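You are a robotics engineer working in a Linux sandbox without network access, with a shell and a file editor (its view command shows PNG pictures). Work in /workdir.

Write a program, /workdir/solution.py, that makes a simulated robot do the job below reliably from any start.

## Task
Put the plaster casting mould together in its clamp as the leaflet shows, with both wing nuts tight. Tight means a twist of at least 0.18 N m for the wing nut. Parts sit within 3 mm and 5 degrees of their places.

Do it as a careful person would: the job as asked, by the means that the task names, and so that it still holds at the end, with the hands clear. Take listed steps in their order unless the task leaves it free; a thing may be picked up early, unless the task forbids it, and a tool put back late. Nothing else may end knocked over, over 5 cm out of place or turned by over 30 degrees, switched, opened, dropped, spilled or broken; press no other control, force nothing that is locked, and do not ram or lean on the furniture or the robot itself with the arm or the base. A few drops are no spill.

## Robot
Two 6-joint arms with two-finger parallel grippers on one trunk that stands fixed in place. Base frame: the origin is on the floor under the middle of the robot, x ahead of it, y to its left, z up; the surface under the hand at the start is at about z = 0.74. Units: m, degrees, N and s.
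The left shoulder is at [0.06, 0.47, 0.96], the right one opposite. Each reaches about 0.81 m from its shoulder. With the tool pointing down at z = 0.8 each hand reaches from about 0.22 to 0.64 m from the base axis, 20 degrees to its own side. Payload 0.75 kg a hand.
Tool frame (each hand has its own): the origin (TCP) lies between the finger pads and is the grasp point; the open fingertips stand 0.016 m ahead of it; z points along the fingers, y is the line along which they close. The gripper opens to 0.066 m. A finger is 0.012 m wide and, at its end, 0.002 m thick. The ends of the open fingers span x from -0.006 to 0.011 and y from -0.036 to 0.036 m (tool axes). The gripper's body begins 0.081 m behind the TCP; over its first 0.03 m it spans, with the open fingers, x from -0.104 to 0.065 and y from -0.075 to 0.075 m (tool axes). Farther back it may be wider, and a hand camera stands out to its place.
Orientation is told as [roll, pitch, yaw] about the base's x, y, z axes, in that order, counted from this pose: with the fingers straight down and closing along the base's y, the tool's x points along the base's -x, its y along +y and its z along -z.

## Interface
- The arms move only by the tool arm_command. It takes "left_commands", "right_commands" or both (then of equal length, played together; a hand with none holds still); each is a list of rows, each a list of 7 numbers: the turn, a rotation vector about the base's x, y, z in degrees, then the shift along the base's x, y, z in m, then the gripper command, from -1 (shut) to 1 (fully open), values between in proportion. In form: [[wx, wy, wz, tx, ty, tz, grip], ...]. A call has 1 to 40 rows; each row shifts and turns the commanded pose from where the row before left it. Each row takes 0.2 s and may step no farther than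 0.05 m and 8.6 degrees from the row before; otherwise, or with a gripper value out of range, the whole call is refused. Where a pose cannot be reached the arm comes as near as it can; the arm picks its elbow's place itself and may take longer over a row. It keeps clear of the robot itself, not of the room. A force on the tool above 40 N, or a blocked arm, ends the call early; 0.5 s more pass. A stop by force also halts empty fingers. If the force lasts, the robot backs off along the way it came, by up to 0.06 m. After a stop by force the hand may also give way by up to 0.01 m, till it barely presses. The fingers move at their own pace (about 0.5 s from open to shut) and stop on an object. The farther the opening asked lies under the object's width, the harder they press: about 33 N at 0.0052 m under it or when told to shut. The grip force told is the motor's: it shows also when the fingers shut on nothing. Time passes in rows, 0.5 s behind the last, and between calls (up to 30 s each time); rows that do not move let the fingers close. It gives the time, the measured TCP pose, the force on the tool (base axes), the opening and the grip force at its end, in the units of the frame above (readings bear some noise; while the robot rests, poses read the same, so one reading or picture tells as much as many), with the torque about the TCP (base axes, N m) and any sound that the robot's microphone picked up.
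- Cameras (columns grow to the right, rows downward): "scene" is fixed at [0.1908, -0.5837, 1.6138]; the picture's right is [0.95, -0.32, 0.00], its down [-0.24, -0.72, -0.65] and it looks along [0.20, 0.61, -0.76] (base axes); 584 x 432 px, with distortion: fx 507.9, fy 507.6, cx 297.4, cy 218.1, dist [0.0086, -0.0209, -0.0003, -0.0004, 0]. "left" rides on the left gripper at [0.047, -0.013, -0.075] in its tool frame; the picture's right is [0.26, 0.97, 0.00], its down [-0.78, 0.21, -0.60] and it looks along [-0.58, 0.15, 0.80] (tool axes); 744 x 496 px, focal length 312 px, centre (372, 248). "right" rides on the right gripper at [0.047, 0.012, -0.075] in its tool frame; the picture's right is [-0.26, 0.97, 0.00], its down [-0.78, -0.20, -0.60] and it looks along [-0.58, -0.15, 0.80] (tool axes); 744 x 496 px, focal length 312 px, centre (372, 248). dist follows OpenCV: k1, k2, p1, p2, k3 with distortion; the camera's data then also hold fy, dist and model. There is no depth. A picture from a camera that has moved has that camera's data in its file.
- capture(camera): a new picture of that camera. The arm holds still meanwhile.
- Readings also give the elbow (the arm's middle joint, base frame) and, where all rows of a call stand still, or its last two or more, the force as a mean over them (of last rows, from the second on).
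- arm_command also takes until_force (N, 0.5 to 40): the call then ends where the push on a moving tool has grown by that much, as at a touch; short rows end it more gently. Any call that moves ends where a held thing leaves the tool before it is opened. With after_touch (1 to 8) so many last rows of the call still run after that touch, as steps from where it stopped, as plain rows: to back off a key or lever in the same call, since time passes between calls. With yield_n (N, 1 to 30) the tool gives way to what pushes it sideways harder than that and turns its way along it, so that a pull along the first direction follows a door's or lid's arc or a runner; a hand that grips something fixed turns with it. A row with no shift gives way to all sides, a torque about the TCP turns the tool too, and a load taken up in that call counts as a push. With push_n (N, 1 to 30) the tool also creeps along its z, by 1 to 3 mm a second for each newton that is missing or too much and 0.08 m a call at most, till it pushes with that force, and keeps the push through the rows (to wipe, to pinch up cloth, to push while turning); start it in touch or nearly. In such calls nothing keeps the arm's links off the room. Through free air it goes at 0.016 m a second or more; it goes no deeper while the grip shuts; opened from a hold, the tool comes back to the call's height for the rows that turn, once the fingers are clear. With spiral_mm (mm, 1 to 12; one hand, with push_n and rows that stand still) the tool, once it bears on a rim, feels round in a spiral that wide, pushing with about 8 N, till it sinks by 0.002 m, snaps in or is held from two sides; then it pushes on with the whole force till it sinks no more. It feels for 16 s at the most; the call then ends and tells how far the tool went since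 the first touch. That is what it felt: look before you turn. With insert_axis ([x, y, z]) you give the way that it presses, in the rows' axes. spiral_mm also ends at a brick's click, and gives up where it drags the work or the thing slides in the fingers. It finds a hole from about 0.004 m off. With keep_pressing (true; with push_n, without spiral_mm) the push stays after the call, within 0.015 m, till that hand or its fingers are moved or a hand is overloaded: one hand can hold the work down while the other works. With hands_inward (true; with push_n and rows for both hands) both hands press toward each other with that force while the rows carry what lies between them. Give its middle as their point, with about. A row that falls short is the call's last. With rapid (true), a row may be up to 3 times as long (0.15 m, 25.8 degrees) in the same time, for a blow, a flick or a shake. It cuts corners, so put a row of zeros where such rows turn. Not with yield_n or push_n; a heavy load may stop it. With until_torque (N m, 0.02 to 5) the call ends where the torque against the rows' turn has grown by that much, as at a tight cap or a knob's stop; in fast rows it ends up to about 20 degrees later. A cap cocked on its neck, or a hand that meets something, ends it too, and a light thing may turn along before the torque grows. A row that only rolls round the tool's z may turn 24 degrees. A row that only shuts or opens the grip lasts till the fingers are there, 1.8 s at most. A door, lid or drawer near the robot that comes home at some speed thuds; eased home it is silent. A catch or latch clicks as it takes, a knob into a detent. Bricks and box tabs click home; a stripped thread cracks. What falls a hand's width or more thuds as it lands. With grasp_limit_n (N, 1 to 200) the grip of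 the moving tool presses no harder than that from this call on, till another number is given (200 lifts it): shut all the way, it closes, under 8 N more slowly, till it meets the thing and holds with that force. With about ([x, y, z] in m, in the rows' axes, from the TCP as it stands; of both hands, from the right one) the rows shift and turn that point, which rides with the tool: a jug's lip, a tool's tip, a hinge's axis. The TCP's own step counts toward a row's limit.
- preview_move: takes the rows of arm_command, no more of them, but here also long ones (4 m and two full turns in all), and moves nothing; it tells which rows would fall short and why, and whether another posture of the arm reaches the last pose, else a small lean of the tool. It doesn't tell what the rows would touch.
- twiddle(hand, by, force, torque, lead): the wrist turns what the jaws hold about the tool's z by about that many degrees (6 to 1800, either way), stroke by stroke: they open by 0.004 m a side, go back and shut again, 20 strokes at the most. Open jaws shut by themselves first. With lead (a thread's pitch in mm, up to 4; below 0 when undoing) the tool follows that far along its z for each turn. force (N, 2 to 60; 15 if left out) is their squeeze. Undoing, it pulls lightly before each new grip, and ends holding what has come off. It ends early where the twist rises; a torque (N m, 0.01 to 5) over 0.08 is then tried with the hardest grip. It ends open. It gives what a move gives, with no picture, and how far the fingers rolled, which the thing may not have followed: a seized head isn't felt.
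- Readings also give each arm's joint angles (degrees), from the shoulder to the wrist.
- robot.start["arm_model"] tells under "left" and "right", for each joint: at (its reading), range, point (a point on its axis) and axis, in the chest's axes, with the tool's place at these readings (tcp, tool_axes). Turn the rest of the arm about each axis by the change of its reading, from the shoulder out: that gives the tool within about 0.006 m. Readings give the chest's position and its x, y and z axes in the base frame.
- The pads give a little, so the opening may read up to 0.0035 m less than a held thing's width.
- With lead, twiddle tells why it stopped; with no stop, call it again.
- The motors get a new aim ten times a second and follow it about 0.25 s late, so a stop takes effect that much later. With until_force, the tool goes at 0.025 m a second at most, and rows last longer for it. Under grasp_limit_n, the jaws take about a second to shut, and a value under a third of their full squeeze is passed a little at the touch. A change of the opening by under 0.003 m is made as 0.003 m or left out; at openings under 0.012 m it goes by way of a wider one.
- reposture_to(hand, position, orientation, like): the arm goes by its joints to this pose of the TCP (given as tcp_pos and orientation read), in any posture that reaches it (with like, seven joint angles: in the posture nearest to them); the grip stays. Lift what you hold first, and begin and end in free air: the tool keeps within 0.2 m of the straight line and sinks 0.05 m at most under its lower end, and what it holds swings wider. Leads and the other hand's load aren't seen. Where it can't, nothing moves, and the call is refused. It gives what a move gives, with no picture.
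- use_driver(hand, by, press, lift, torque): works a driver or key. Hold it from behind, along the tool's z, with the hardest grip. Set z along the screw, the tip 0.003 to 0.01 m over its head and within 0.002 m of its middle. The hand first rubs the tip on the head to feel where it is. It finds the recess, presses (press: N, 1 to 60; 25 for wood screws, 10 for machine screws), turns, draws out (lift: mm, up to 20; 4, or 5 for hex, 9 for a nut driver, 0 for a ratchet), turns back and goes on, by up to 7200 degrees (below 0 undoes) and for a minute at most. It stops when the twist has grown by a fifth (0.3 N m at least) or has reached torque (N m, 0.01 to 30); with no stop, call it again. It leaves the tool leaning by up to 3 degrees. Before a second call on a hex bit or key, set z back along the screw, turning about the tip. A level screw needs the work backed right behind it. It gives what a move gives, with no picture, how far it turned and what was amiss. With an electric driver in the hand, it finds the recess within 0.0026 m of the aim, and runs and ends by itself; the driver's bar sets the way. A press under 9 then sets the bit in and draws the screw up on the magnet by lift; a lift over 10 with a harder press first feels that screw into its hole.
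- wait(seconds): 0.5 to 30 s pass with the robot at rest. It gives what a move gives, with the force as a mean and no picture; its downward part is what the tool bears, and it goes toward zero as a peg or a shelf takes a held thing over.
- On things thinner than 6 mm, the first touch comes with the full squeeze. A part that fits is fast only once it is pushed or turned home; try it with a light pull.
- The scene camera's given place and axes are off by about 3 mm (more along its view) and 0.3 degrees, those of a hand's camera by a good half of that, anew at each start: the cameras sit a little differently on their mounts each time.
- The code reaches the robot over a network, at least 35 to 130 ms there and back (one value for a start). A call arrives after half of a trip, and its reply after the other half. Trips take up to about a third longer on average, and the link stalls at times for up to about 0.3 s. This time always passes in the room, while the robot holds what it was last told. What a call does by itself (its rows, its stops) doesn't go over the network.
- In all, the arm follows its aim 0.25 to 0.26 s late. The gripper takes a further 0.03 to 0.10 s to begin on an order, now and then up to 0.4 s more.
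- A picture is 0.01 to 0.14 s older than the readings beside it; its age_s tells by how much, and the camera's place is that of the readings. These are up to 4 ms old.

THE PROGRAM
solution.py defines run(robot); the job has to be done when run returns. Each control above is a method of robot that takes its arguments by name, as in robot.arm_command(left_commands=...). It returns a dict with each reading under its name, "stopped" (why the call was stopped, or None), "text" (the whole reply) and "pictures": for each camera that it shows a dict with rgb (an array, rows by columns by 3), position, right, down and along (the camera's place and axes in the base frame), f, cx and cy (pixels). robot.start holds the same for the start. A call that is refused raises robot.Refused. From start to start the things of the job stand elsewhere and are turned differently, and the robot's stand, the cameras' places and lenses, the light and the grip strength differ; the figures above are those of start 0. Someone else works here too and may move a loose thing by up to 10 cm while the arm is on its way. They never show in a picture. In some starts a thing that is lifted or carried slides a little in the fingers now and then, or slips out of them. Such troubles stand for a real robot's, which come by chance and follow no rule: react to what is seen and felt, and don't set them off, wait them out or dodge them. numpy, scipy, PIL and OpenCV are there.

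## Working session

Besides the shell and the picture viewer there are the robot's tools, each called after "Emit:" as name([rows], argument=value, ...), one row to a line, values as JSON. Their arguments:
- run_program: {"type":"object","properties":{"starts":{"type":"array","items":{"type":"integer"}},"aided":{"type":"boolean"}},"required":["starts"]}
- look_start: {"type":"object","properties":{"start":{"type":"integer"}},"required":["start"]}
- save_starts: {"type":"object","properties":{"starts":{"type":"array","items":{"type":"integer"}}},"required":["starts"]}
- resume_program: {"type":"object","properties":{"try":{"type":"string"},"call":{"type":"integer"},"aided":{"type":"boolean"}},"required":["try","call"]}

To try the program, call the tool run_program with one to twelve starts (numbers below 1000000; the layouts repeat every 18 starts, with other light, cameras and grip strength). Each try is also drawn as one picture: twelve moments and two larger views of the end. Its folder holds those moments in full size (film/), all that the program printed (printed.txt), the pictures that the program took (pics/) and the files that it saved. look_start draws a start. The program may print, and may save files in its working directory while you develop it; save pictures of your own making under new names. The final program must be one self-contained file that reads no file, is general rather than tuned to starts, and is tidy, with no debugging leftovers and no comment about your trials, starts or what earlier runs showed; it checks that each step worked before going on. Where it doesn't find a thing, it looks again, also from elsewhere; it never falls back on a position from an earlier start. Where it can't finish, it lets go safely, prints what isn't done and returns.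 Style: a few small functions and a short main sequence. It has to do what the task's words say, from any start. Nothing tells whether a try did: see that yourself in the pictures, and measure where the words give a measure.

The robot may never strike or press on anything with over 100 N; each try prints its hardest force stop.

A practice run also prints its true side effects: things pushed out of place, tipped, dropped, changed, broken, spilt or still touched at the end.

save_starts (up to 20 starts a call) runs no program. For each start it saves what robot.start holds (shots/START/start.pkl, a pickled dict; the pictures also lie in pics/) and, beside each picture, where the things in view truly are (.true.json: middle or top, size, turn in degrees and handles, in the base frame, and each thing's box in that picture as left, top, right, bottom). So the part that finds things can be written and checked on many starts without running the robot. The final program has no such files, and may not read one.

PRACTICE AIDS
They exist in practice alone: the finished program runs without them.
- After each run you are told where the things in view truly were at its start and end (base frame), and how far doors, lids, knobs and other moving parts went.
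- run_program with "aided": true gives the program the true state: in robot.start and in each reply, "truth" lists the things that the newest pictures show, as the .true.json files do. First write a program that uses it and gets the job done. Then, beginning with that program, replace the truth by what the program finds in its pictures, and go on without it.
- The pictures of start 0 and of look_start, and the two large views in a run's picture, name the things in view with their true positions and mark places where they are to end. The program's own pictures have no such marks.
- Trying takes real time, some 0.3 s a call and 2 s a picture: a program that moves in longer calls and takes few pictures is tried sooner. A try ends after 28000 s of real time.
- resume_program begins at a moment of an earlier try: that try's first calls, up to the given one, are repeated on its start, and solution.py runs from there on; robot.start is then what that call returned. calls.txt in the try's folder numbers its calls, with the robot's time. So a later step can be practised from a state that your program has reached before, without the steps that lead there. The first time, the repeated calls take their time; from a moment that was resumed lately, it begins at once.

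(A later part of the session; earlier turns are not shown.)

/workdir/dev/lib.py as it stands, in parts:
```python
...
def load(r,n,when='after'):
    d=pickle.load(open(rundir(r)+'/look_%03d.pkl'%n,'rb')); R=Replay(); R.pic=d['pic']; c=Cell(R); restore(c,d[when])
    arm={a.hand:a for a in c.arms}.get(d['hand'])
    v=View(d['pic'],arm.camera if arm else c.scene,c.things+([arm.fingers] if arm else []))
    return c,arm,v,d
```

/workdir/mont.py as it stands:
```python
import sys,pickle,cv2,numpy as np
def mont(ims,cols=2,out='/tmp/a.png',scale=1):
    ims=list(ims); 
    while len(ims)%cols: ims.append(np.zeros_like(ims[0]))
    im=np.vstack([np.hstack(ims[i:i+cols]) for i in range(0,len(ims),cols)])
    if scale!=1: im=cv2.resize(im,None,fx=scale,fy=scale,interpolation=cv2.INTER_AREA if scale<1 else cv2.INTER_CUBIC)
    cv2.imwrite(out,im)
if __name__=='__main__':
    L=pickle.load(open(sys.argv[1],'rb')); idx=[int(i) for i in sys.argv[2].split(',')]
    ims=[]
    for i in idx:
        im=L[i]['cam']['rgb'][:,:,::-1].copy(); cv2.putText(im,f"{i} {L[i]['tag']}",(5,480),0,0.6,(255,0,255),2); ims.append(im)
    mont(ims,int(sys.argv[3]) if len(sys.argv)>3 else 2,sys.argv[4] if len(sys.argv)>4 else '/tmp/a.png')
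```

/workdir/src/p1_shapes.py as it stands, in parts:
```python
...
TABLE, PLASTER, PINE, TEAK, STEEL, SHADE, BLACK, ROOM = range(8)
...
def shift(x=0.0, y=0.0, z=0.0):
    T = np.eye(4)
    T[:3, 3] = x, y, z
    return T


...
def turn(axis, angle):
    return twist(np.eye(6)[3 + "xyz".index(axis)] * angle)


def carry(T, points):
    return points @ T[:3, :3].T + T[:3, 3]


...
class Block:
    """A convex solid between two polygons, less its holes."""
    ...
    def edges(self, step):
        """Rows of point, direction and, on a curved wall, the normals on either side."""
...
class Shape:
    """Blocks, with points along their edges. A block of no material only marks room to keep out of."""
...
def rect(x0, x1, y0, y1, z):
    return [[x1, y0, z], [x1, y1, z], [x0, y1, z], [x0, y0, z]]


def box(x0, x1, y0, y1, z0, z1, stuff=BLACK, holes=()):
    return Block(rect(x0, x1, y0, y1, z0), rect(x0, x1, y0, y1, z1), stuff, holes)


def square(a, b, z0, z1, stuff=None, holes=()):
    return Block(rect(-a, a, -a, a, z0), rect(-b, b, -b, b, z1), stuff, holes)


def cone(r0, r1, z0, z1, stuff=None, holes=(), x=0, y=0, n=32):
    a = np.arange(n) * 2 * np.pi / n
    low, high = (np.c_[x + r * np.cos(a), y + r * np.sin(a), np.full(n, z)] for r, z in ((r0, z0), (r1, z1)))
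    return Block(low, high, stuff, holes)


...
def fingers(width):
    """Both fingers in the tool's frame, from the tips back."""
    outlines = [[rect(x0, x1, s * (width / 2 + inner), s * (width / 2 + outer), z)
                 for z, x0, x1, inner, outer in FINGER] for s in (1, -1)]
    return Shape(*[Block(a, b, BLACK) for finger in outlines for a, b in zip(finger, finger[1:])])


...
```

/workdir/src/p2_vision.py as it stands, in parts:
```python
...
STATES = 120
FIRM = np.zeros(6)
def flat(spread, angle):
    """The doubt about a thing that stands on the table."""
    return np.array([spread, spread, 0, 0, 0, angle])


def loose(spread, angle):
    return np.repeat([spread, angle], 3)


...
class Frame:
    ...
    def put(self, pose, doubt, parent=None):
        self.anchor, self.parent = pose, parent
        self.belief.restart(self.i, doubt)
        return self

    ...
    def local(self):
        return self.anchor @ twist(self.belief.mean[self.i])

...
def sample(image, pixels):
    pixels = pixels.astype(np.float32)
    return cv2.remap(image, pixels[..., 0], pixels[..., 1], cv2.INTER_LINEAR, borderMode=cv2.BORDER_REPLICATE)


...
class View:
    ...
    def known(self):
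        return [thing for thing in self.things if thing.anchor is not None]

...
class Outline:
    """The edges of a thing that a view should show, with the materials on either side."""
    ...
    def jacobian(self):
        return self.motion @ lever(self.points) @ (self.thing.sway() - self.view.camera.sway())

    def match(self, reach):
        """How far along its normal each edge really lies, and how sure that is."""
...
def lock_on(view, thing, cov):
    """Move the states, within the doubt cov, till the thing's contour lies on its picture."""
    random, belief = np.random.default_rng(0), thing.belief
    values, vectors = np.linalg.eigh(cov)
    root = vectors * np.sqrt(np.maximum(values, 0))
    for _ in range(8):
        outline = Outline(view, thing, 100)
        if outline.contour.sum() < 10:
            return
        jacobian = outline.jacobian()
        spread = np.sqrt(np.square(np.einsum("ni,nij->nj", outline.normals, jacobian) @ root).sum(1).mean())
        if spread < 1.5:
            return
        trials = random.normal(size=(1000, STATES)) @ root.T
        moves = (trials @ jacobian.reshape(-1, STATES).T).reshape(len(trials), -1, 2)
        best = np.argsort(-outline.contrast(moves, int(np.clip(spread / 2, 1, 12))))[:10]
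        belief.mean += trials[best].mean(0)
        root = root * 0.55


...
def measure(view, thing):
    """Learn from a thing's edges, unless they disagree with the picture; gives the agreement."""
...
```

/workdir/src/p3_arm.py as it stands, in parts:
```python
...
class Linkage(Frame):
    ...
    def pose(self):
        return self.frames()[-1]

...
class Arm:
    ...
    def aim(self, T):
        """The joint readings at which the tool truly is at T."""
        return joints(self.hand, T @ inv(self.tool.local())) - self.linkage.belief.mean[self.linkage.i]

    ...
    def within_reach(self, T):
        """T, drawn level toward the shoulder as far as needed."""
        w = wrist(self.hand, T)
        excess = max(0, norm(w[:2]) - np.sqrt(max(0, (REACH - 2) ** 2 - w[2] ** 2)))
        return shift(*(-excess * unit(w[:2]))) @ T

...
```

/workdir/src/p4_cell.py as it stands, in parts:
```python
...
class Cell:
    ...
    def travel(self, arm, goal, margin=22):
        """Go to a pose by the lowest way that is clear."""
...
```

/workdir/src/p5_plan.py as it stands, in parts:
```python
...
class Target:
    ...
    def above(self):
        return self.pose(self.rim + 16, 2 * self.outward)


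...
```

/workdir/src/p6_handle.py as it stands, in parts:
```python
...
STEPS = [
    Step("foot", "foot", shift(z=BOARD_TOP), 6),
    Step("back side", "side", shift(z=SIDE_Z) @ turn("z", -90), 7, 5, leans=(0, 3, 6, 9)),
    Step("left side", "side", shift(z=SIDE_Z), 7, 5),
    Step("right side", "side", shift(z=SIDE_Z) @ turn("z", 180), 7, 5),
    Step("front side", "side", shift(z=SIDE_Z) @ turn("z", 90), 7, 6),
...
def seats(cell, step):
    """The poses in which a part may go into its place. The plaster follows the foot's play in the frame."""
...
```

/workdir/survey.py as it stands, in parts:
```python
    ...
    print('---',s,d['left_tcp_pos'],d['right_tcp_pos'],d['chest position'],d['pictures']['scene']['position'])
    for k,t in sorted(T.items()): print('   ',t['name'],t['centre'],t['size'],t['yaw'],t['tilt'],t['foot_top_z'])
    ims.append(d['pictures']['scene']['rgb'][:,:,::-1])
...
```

View /tmp/a.png

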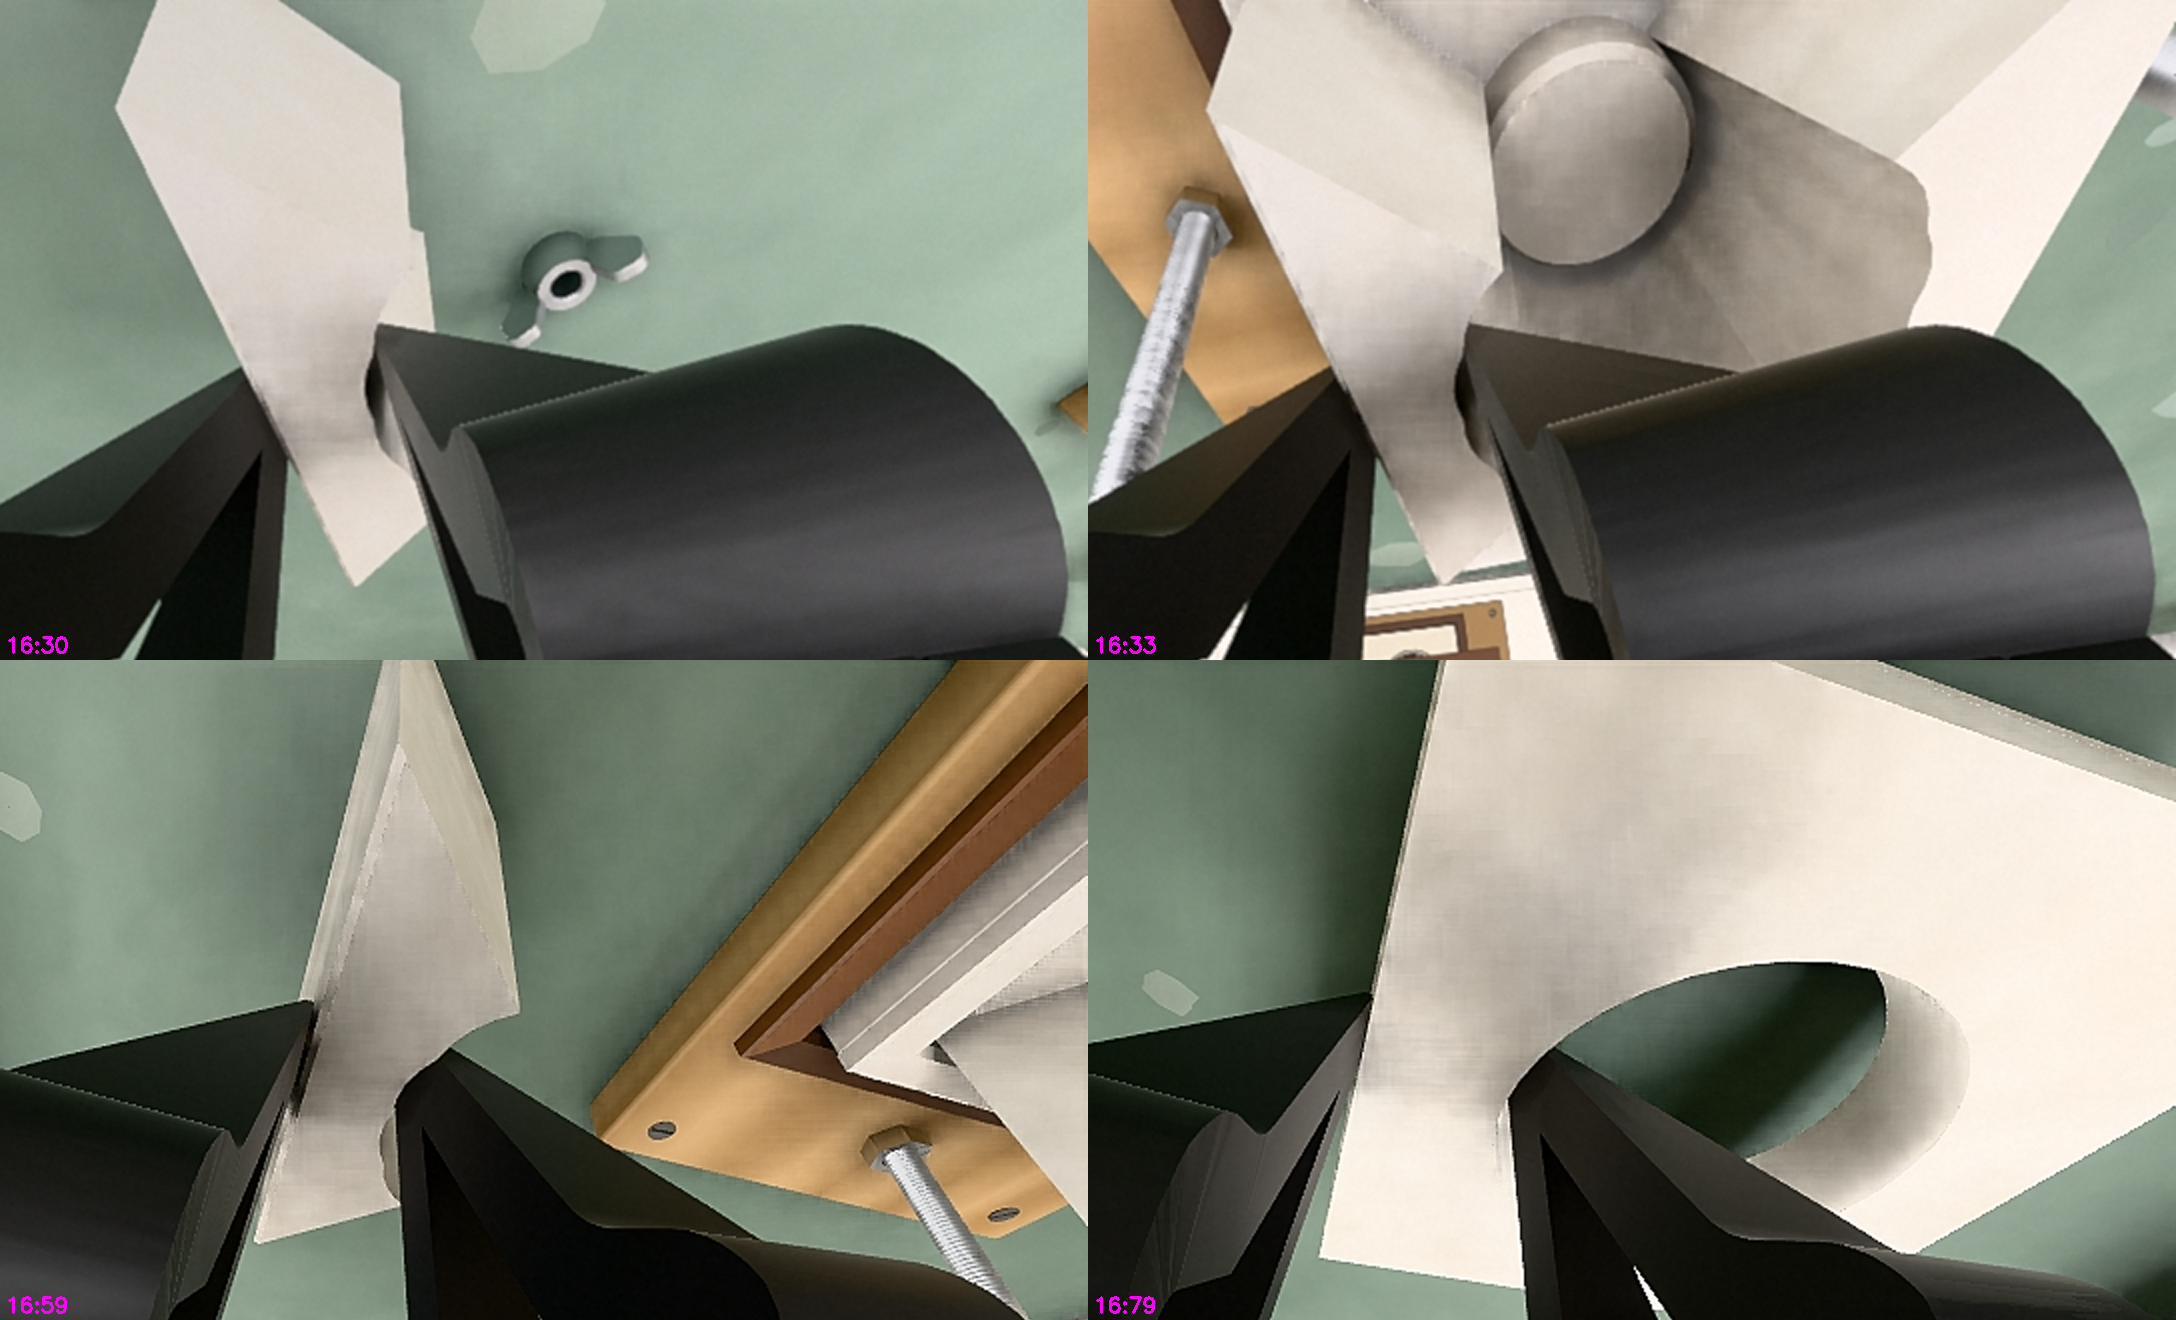

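```bash
cd /workdir/dev; cat > bundle.py <<'E'
from lib import *
from scipy.spatial import cKDTree
P=dict(bx=78,by=115,bt=18,bc=1.0,fo=67.6,ft=24,fi=57,fc=58.9,fk=2,rr=3.6,rt=144.6,ry=85,hr=6.8,ht=26,
       a=56,rim=20,pk=45.5,pc=47.5,pd=2,fl=14,br=21,bb=19,bz=27,bh=29,
       so=45,sm=0.1,r0=22,r1=31,sh=70,sc=1.2,sd=1.2,
       ca=56,ch=22,c0=30,c1=33.6,cr=6,wx=25,wy=103,wh=12,w0=15,w1=5,w2=85)
if os.path.exists('/tmp/P.json'): P.update(json.load(open('/tmp/P.json')))
def build(p):
    g=type('G',(),p)
    def wedge(z,o):
        r=(g.r0+(g.r1-g.r0)*z/g.sh)*0.7071
        return [(o-g.sm,o,z),(g.sm-o,o,z),(g.sm-r+.3,r-.3,z),(r-.3-g.sm,r-.3,z)]
    return {
    "clamp": Shape(box(-g.bx,g.bx,-g.by,g.by,0,g.bt-g.bc,PINE), Block(rect(-g.bx,g.bx,-g.by,g.by,g.bt-g.bc),rect(g.bc-g.bx,g.bx-g.bc,g.bc-g.by,g.by-g.bc,g.bt),PINE),
        square(g.fo,g.fo,g.bt,g.ft,TEAK,[square(g.fi,g.fi,g.bt,g.ft-g.fk),square(g.fi,g.fc,g.ft-g.fk,g.ft)]),
        *[cone(g.rr,g.rr,g.ht,g.rt,STEEL,y=y,n=24) for y in (g.ry,-g.ry)],*[cone(g.hr,g.hr,g.bt,g.ht,STEEL,y=y,n=6) for y in (g.ry,-g.ry)],step=4),
    "foot": Shape(square(g.a,g.a,0,g.rim,PLASTER,[square(g.pk,g.pk,g.fl,g.rim-g.pd),square(g.pk,g.pc,g.rim-g.pd,g.rim)]),
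        cone(g.br,g.br,g.fl,g.bz,PLASTER),cone(g.br,g.bb,g.bz,g.bh,PLASTER)),
    "side": Shape(Block(wedge(0,g.so),wedge(g.sh-g.sd,g.so),PLASTER,[cone(g.r0,g.r1,0,g.sh)]),Block(wedge(g.sh-g.sd,g.so),wedge(g.sh,g.so-g.sc),PLASTER,[cone(g.r0,g.r1,0,g.sh)])),
    "collar": Shape(square(g.ca,g.ca,0,g.ch,PLASTER,[square(47.5,45.5,0,2),square(45.5,45.5,2,g.cr),cone(g.c0,g.c1,g.cr,g.ch)])),
    "bar": Shape(box(-g.wx,g.wx,-g.wy,g.wy,0,g.wh,TEAK,[cone(g.w0,g.w0,0,g.wh),*[cone(g.w1,g.w1,0,g.wh,y=y,n=16) for y in (g.w2,-g.w2)]]))}
def tpose(x,kind):
    yaw=x['yaw']+{'side':180,'bar':90}.get(kind,0); c={'side':[0,30.3,35],'foot':[0,0,14.5],'collar':[0,0,11],'bar':[0,0,6],'nut':[0,0,10.4]}[kind]
    return np.array(x['centre'])*1000-[0,0,740],yaw,np.array(c)
looks=[(int(a.split(':')[0]),n) for a in sys.argv[2:] for rng in a.split(':')[1].split(',') for n in range(int(rng.split('-')[0]),int(rng.split('-')[-1])+1)]
names=list(P)+['bias','f']; N=len(names)
for it in range(int(sys.argv[1])):
    S=build(P); dS={k:{} for k in S}
    for n_ in P:
        S2=build({**P,n_:P[n_]+0.004})
        for k in S:
            d,i=cKDTree(S2[k].edges[:,:6]).query(S[k].edges[:,:6]); dS[k][n_]=np.where(d[:,None]<0.05,(S2[k].points[i]-S[k].points)/0.004,0)
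    H=np.zeros((N,N)); b=np.zeros(N); res={}; errs={}
    for r,n in looks:
        c,arm,v,d=load(r,n)
        if arm is None or not d['truth']: continue
        B=c.belief; Tc=v.camera.pose(); poses=[t.anchor is not None and t.pose() for t in c.things]; Tf=arm.fingers.pose()
        B.mean[:]=0; B.cov[:]=0; v.camera.put(Tc,loose(3,0.6)); arm.fingers.put(inv(Tc)@Tf,FIRM,v.camera)
        tr=[x for x in d['truth'] if x['name']!='leaflet']
        for t,T in zip(c.things,poses):
            t.shape=S.get(t.kind,t.shape)
            if t.kind=='leaflet':
                if T is not False: t.put(T,FIRM)
                continue
            if t.kind=='clamp':
                p=T[:2,3]; t.put(shift(min((485,535,580),key=lambda x:abs(x-p[0])),5*round(p[1]/5))@turn('z',0),flat(0.7,0.1)); continue
            cand=[x for x in tr if t.kind in x['name']]
            if T is False or not cand: t.anchor=None; continue
            x=min(cand,key=lambda x:norm(tpose(x,t.kind)[0]-carry(T,t.shape.centre))); p,yaw,cc=tpose(x,t.kind)
            if norm(p-carry(T,cc))>15: t.anchor=None; continue
            tr.remove(x)
            if t is arm.load:
                R=T.copy(); R[:3,3]=0; t.put(shift(*p)@R@shift(*-cc),loose(0.5,1.5))
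            elif x['tilt']>0: t.anchor=None
            else:
                z=round(x['foot_top_z'][0]*1000-740); t.put(shift(p[0],p[1],z)@turn('z',yaw)@shift(-cc[0],-cc[1]),flat(0.35,0.35))
        use=[t for t in v.known() if t.kind in S or t.kind=='nut']
        mean0,cov0=B.mean.copy(),B.cov.copy()
        for t in sorted(use,key=lambda t:t is arm.load): measure(v,t)
        # joint refinement
        for reach in (2,1.3,1.2):
            A=[];y=[];W=[];Jp=[];K=[]
            for t in use:
                o=Outline(v,t,600)
                if len(o.points)<8: continue
                off,sure=o.match(reach); w=sure*(sure>0.1)/(1+(off/(0.6*reach))**2)**2; w*=4/max(1,w.sum()/100)
                A.append(np.einsum('ni,nij->nj',o.normals,o.jacobian())); y.append(off); W.append(w); K+=[t.kind]*len(w)
                J=np.zeros((len(w),N)); T=t.pose(); g=np.einsum('ni,nij->nj',o.normals,o.motion)@T[:3,:3]
                if t.kind in S:
                    i=cKDTree(t.shape.points).query(carry(inv(T),o.points))[1]
                    for k,n_ in enumerate(P): J[:,k]=(g*dS[t.kind][n_][i]).sum(1)
                l=[sample(v.rgb,(o.pixels+(off[:,None]+s)*o.normals)[None])[0].mean(1) for s in (-2,2)]
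                J[:,-2]=np.tanh((l[0]-l[1])/40); J[:,-1]=((o.pixels-v.centre)*o.normals).sum(1)/100
                Jp.append(J)
            if not A: break
            A,y,W,Jp,K=np.vstack(A),np.concatenate(y),np.concatenate(W),np.vstack(Jp),np.array(K)
            left=np.linalg.solve(np.eye(STATES)+cov0@A.T@(A*W[:,None]),cov0); yy=y+A@(B.mean-mean0)
            B.mean=mean0+left@A.T@(W*yy)
        if not len(A): continue
        C=Jp.T@(A*W[:,None]); H+=Jp.T@(Jp*W[:,None])-C@left@C.T; b+=Jp.T@(W*yy)-C@left@A.T@(W*yy)
        for k in set(K): m=K==k; res.setdefault(k,[]).append(np.sqrt((W*y*y)[m].sum()/(W[m].sum()+1e-9)))
    prior=np.array([1/0.6**2]*len(P)+[1/0.3**2,1/0.2**2])
    for n_ in os.environ.get('FIX','bt,sh,ch,fl,bh,cr').split(','): prior[names.index(n_)]=1e5
    cov=inv(H/4+np.diag(prior)); dx=cov@b/4
    for k,n_ in enumerate(P): P[n_]=round(P[n_]+dx[k],2)
    print('rms',{k:round(float(np.mean(x)),3) for k,x in res.items()},'bias %.2f f %.2f%%'%tuple(dx[-2:]))
    print(' '.join('%s=%.2f(%+.2f,%.2f)'%(n_,P[n_],dx[k],cov[k,k]**.5) for k,n_ in enumerate(P)),flush=True)
json.dump({k:float(x) for k,x in P.items()},open('/tmp/P.json','w'))
E
rm -f /tmp/P.json; time python bundle.py 4 15:2-7,9-34 16:12-35,51-60,77-79
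```

```text
rms {np.str_('bar'): 0.186, np.str_('clamp'): 0.299, np.str_('nut'): 0.334, np.str_('side'): 0.224, np.str_('foot'): 0.268, np.str_('collar'): 0.171} bias 0.07 f 0.06%
bx=77.96(-0.04,0.06) by=115.16(+0.16,0.08) bt=18.00(-0.00,0.00) bc=1.12(+0.12,0.05) fo=67.67(+0.07,0.05) ft=23.74(-0.26,0.09) fi=57.00(+0.00,0.60) fc=58.74(-0.16,0.07) fk=1.64(-0.36,0.24) rr=3.60(+0.00,0.02) rt=144.57(-0.03,0.15) ry=85.09(+0.09,0.08) hr=6.89(+0.09,0.11) ht=25.71(-0.29,0.24) a=55.93(-0.07,0.06) rim=19.86(-0.14,0.11) pk=45.54(+0.04,0.05) pc=47.55(+0.05,0.05) pd=1.87(-0.13,0.06) fl=14.00(+0.00,0.00) br=20.84(-0.16,0.05) bb=18.98(-0.02,0.05) bz=26.99(-0.01,0.13) bh=29.00(+0.00,0.00) so=44.73(-0.27,0.10) sm=-0.13(-0.23,0.11) r0=21.99(-0.01,0.16) r1=30.89(-0.11,0.09) sh=70.00(-0.00,0.00) sc=1.09(-0.11,0.02) sd=1.14(-0.06,0.06) ca=56.17(+0.17,0.22) ch=22.00(-0.00,0.00) c0=30.10(+0.10,0.14) c1=33.83(+0.23,0.15) cr=6.00(-0.00,0.00) wx=24.88(-0.12,0.08) wy=102.94(-0.06,0.26) wh=11.92(-0.08,0.25) w0=14.87(-0.13,0.14) w1=4.75(-0.25,0.30) w2=85.05(+0.05,0.43)
rms {np.str_('bar'): 0.172, np.str_('clamp'): 0.267, np.str_('nut'): 0.332, np.str_('side'): 0.209, np.str_('foot'): 0.242, np.str_('collar'): 0.159} bias 0.07 f 0.06%
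bx=77.97(+0.01,0.05) by=115.24(+0.08,0.08) bt=18.00(-0.00,0.00) bc=1.23(+0.11,0.04) fo=67.70(+0.03,0.05) ft=23.60(-0.14,0.09) fi=57.00(+0.00,0.60) fc=58.71(-0.03,0.06) fk=1.46(-0.18,0.24) rr=3.61(+0.01,0.02) rt=144.51(-0.06,0.15) ry=85.13(+0.04,0.08) hr=7.00(+0.11,0.11) ht=25.40(-0.31,0.23) a=55.92(-0.01,0.06) rim=19.73(-0.13,0.11) pk=45.54(-0.00,0.05) pc=47.56(+0.01,0.05) pd=1.77(-0.10,0.07) fl=14.00(+0.00,0.00) br=20.78(-0.06,0.04) bb=18.97(-0.01,0.05) bz=26.94(-0.05,0.13) bh=29.00(-0.00,0.00) so=44.65(-0.08,0.10) sm=-0.21(-0.08,0.10) r0=21.98(-0.01,0.15) r1=30.88(-0.01,0.09) sh=70.00(-0.00,0.00) sc=1.05(-0.04,0.02) sd=1.11(-0.03,0.06) ca=56.26(+0.09,0.22) ch=22.00(-0.00,0.00) c0=30.14(+0.04,0.14) c1=33.97(+0.14,0.15) cr=6.00(-0.00,0.00) wx=24.86(-0.02,0.08) wy=102.95(+0.01,0.25) wh=11.82(-0.10,0.25) w0=14.83(-0.04,0.14) w1=4.60(-0.15,0.28) w2=85.10(+0.05,0.41)
rms {np.str_('bar'): 0.164, np.str_('clamp'): 0.266, np.str_('nut'): 0.33, np.str_('side'): 0.21, np.str_('foot'): 0.233, np.str_('collar'): 0.153} bias 0.07 f 0.05%
bx=77.97(-0.00,0.05) by=115.25(+0.01,0.07) bt=18.00(-0.00,0.00) bc=1.29(+0.06,0.04) fo=67.71(+0.01,0.05) ft=23.51(-0.09,0.09) fi=57.00(+0.00,0.60) fc=58.71(+0.00,0.06) fk=1.37(-0.09,0.25) rr=3.61(+0.00,0.02) rt=144.45(-0.06,0.15) ry=85.12(-0.01,0.08) hr=7.12(+0.12,0.10) ht=25.12(-0.28,0.23) a=55.92(+0.00,0.06) rim=19.62(-0.11,0.11) pk=45.53(-0.01,0.05) pc=47.57(+0.01,0.05) pd=1.70(-0.07,0.07) fl=14.00(-0.00,0.00) br=20.76(-0.02,0.05) bb=18.97(-0.00,0.05) bz=26.90(-0.04,0.13) bh=29.00(-0.00,0.00) so=44.61(-0.04,0.10) sm=-0.25(-0.04,0.10) r0=21.98(-0.00,0.15) r1=30.89(+0.01,0.09) sh=70.00(-0.00,0.00) sc=1.04(-0.01,0.02) sd=1.10(-0.01,0.06) ca=56.30(+0.04,0.22) ch=22.00(-0.00,0.00) c0=30.16(+0.02,0.14) c1=34.05(+0.08,0.15) cr=6.00(-0.00,0.00) wx=24.86(+0.00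,0.08) wy=102.95(-0.00,0.24) wh=11.75(-0.07,0.24) w0=14.81(-0.02,0.14) w1=4.51(-0.09,0.26) w2=85.13(+0.03,0.39)
rms {np.str_('bar'): 0.162, np.str_('clamp'): 0.271, np.str_('nut'): 0.339, np.str_('side'): 0.211, np.str_('foot'): 0.222, np.str_('collar'): 0.152} bias 0.07 f 0.04%
bx=77.96(-0.01,0.05) by=115.24(-0.01,0.07) bt=18.00(-0.00,0.00) bc=1.31(+0.02,0.04) fo=67.72(+0.01,0.05) ft=23.44(-0.07,0.09) fi=57.00(+0.00,0.60) fc=58.72(+0.01,0.06) fk=1.31(-0.06,0.25) rr=3.61(+0.00,0.02) rt=144.41(-0.04,0.15) ry=85.11(-0.01,0.08) hr=7.23(+0.11,0.09) ht=24.92(-0.20,0.21) a=55.93(+0.01,0.06) rim=19.56(-0.06,0.11) pk=45.53(-0.00,0.05) pc=47.57(-0.00,0.05) pd=1.66(-0.04,0.06) fl=14.00(-0.00,0.00) br=20.75(-0.01,0.05) bb=18.97(-0.00,0.05) bz=26.87(-0.03,0.13) bh=29.00(-0.00,0.00) so=44.59(-0.02,0.09) sm=-0.27(-0.02,0.10) r0=21.97(-0.01,0.15) r1=30.91(+0.02,0.09) sh=70.00(-0.00,0.00) sc=1.04(+0.00,0.02) sd=1.09(-0.01,0.06) ca=56.32(+0.02,0.22) ch=22.00(-0.00,0.00) c0=30.17(+0.01,0.14) c1=34.09(+0.04,0.14) cr=6.00(-0.00,0.00) wx=24.86(+0.00,0.08) wy=102.95(-0.00,0.24) wh=11.71(-0.04,0.24) w0=14.81(-0.00,0.13) w1=4.48(-0.03,0.26) w2=85.14(+0.01,0.37)
real	2m37.331s
user	2m33.015s
sys	0m2.440s
```

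```bash
cd /workdir/dev; python - <<'E'
from lib import *
for r,n in ((15,25),(15,26),(15,27),(16,16),(16,17),(16,31),(16,60),(16,80)):
    c,arm,v,d=load(r,n); print(r,n,arm.linkage.q,'cmd-q',arm.command-arm.linkage.q,arm.in_step,'cal',c.belief.mean[arm.linkage.i])
c,arm,v,d=load(15,25); th=arm.load
th_t=seats(c,STEPS[1])[0]; goal=arm.within_reach(th_t.above()@inv(th.local())); print('goal q',arm.aim(goal))
class R:
    def arm_command(s,**k): print('call',len(k['right_commands'])); raise SystemExit
def fol(path,pace): print(np.array(path).round(1)); return True
arm.follow=fol; arm.in_step=True; c.travel(arm,goal)
E
sed -n 70,80p ../runs/015_start0/calls.txt; ls ../runs/015_start0 | grep -v look_
```

```text
15 25 [ 36.9  56.   48.5   0.  105.6   9.8] cmd-q [ 0.3 -1.7 -1.8  0.2  0.9 -0. ] True cal [-1.2 -0.3  0.6  2.9 -0.1 -4.5]
15 26 [ 40.5  57.4  36.5  17.1  54.7 132.1] cmd-q [ 0.5 -1.4  0.3  0.2 -0.3 -0. ] True cal [-1.  -0.2  0.5  3.1  0.2 -4.2]
15 27 [ 40.1  56.1  41.4  18.4  61.7 130.7] cmd-q [ 0.  -2.8  0.4  0.3 -0.6  0.1] True cal [-1.  -0.3  0.6  3.1  0.2 -4.2]
16 16 [44.  44.4 76.2 36.6 76.2 61.9] cmd-q [ 0.3 -2.6 -0.4  0.2  0.2  0.3] True cal [-1.1 -0.2  0.3  2.9  0.4 -4. ]
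16 17 [  61.    54.2   49.2  -40.1   54.4 -106.7] cmd-q [ 0.3 -0.3 -1.  -0.1 -0.  -0.3] True cal [-0.9 -0.2  0.3  2.9  0.3 -3.9]
16 31 [ 49.9  49.7  49.3 -14.8  69.8  55.6] cmd-q [-0.  -0.7 -0.  -0.3 -0.2  0.4] True cal [-1.1 -0.1 -0.1  2.9  0.5 -3.9]
16 60 [ 48.4  48.2  51.2   9.6  68.4 -43.3] cmd-q [ 0.2 -0.2 -1.3  0.2  0.1  0.2] True cal [-0.5  0.1  0.   0.8  0.6 -0.5]
16 80 [ 48.8  48.3  49.7   8.6  70.5 -44.7] cmd-q [ 0.1 -0.7 -0.4  0.2 -0.2 -0. ] True cal [-0.5 -0.   0.   0.7  0.6 -0.3]
goal q [ 40.2  60.3  32.5  17.   67.7 132.3]
[[ 36.9  54.3  47.1   0.1 108.8  10. ]
 [ 36.9  52.9  44.9   0.1 112.3  10.2]
 [ 36.9  51.9  41.9   0.2 116.2  10.4]
 [ 36.9  51.6  37.8   0.4 120.7  10.7]
 [ 36.9  52.2  31.8   0.6 126.   11. ]
 [ 36.9  53.   25.4   0.8 131.6  11.5]
 [ 36.9  50.5  25.4   1.  134.1  11.7]
 [ 36.9  47.9  25.4   1.2 136.7  12. ]
 [ 37.1  47.9  25.4   1.9 134.1  18.7]
 [ 37.3  47.9  25.4   2.7 131.5  25.3]
 [ 37.4  47.9  25.4   3.4 128.8  32. ]
 [ 37.6  47.8  25.4   4.2 126.2  38.7]
 [ 37.8  47.8  25.4   4.9 123.5  45.4]
 [ 38.   47.8  25.4   5.7 120.9  52.1]
 [ 38.1  47.8  25.4   6.4 118.3  58.8]
 [ 38.3  47.7  25.3   7.2 115.6  65.4]
 [ 38.5  47.7  25.3   8.  113.   72.1]
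 [ 38.6  47.7  25.3   8.7 110.4  78.8]
 [ 38.8  47.6  25.3   9.5 107.7  85.5]
 [ 39.   47.6  25.3  10.2 105.1  92.2]
 [ 39.1  47.6  25.3  11.  102.5  98.9]
 [ 39.3  47.6  25.3  11.7  99.8 105.6]
 [ 39.5  47.5  25.3  12.5  97.2 112.2]
 [ 39.7  47.5  25.3  13.2  94.6 118.9]
 [ 39.8  47.5  25.3  14.   91.9 125.6]
 [ 40.   47.4  25.3  14.7  89.3 132.3]
 [ 40.2  47.4  25.3  15.5  86.6 139. ]
 [ 40.2  49.9  25.3  15.5  84.3 138.2]
 [ 40.2  52.3  25.3  15.6  82.  137.4]
 [ 40.2  54.6  25.4  15.8  79.8 136.7]
 [ 40.2  57.   25.4  15.9  77.5 135.9]
 [ 40.2  59.3  25.4  16.1  75.3 135.1]
 [ 40.2  60.1  28.4  16.5  71.8 133.8]
 [ 40.2  60.3  32.5  17.   67.7 132.3]]
70 126.5 s arm_command
71 127.7 s arm_command
72 127.8 s capture
73 137.1 s arm_command
74 141.0 s arm_command
75 141.1 s capture
76 143.1 s arm_command
77 143.8 s arm_command
78 144.6 s arm_command
79 144.7 s capture
80 145.9 s arm_command
calls.txt
film
film.png
mark_131.pkl
mark_20.pkl
mark_43.pkl
mark_63.pkl
pics
printed.txt
solution.py
```

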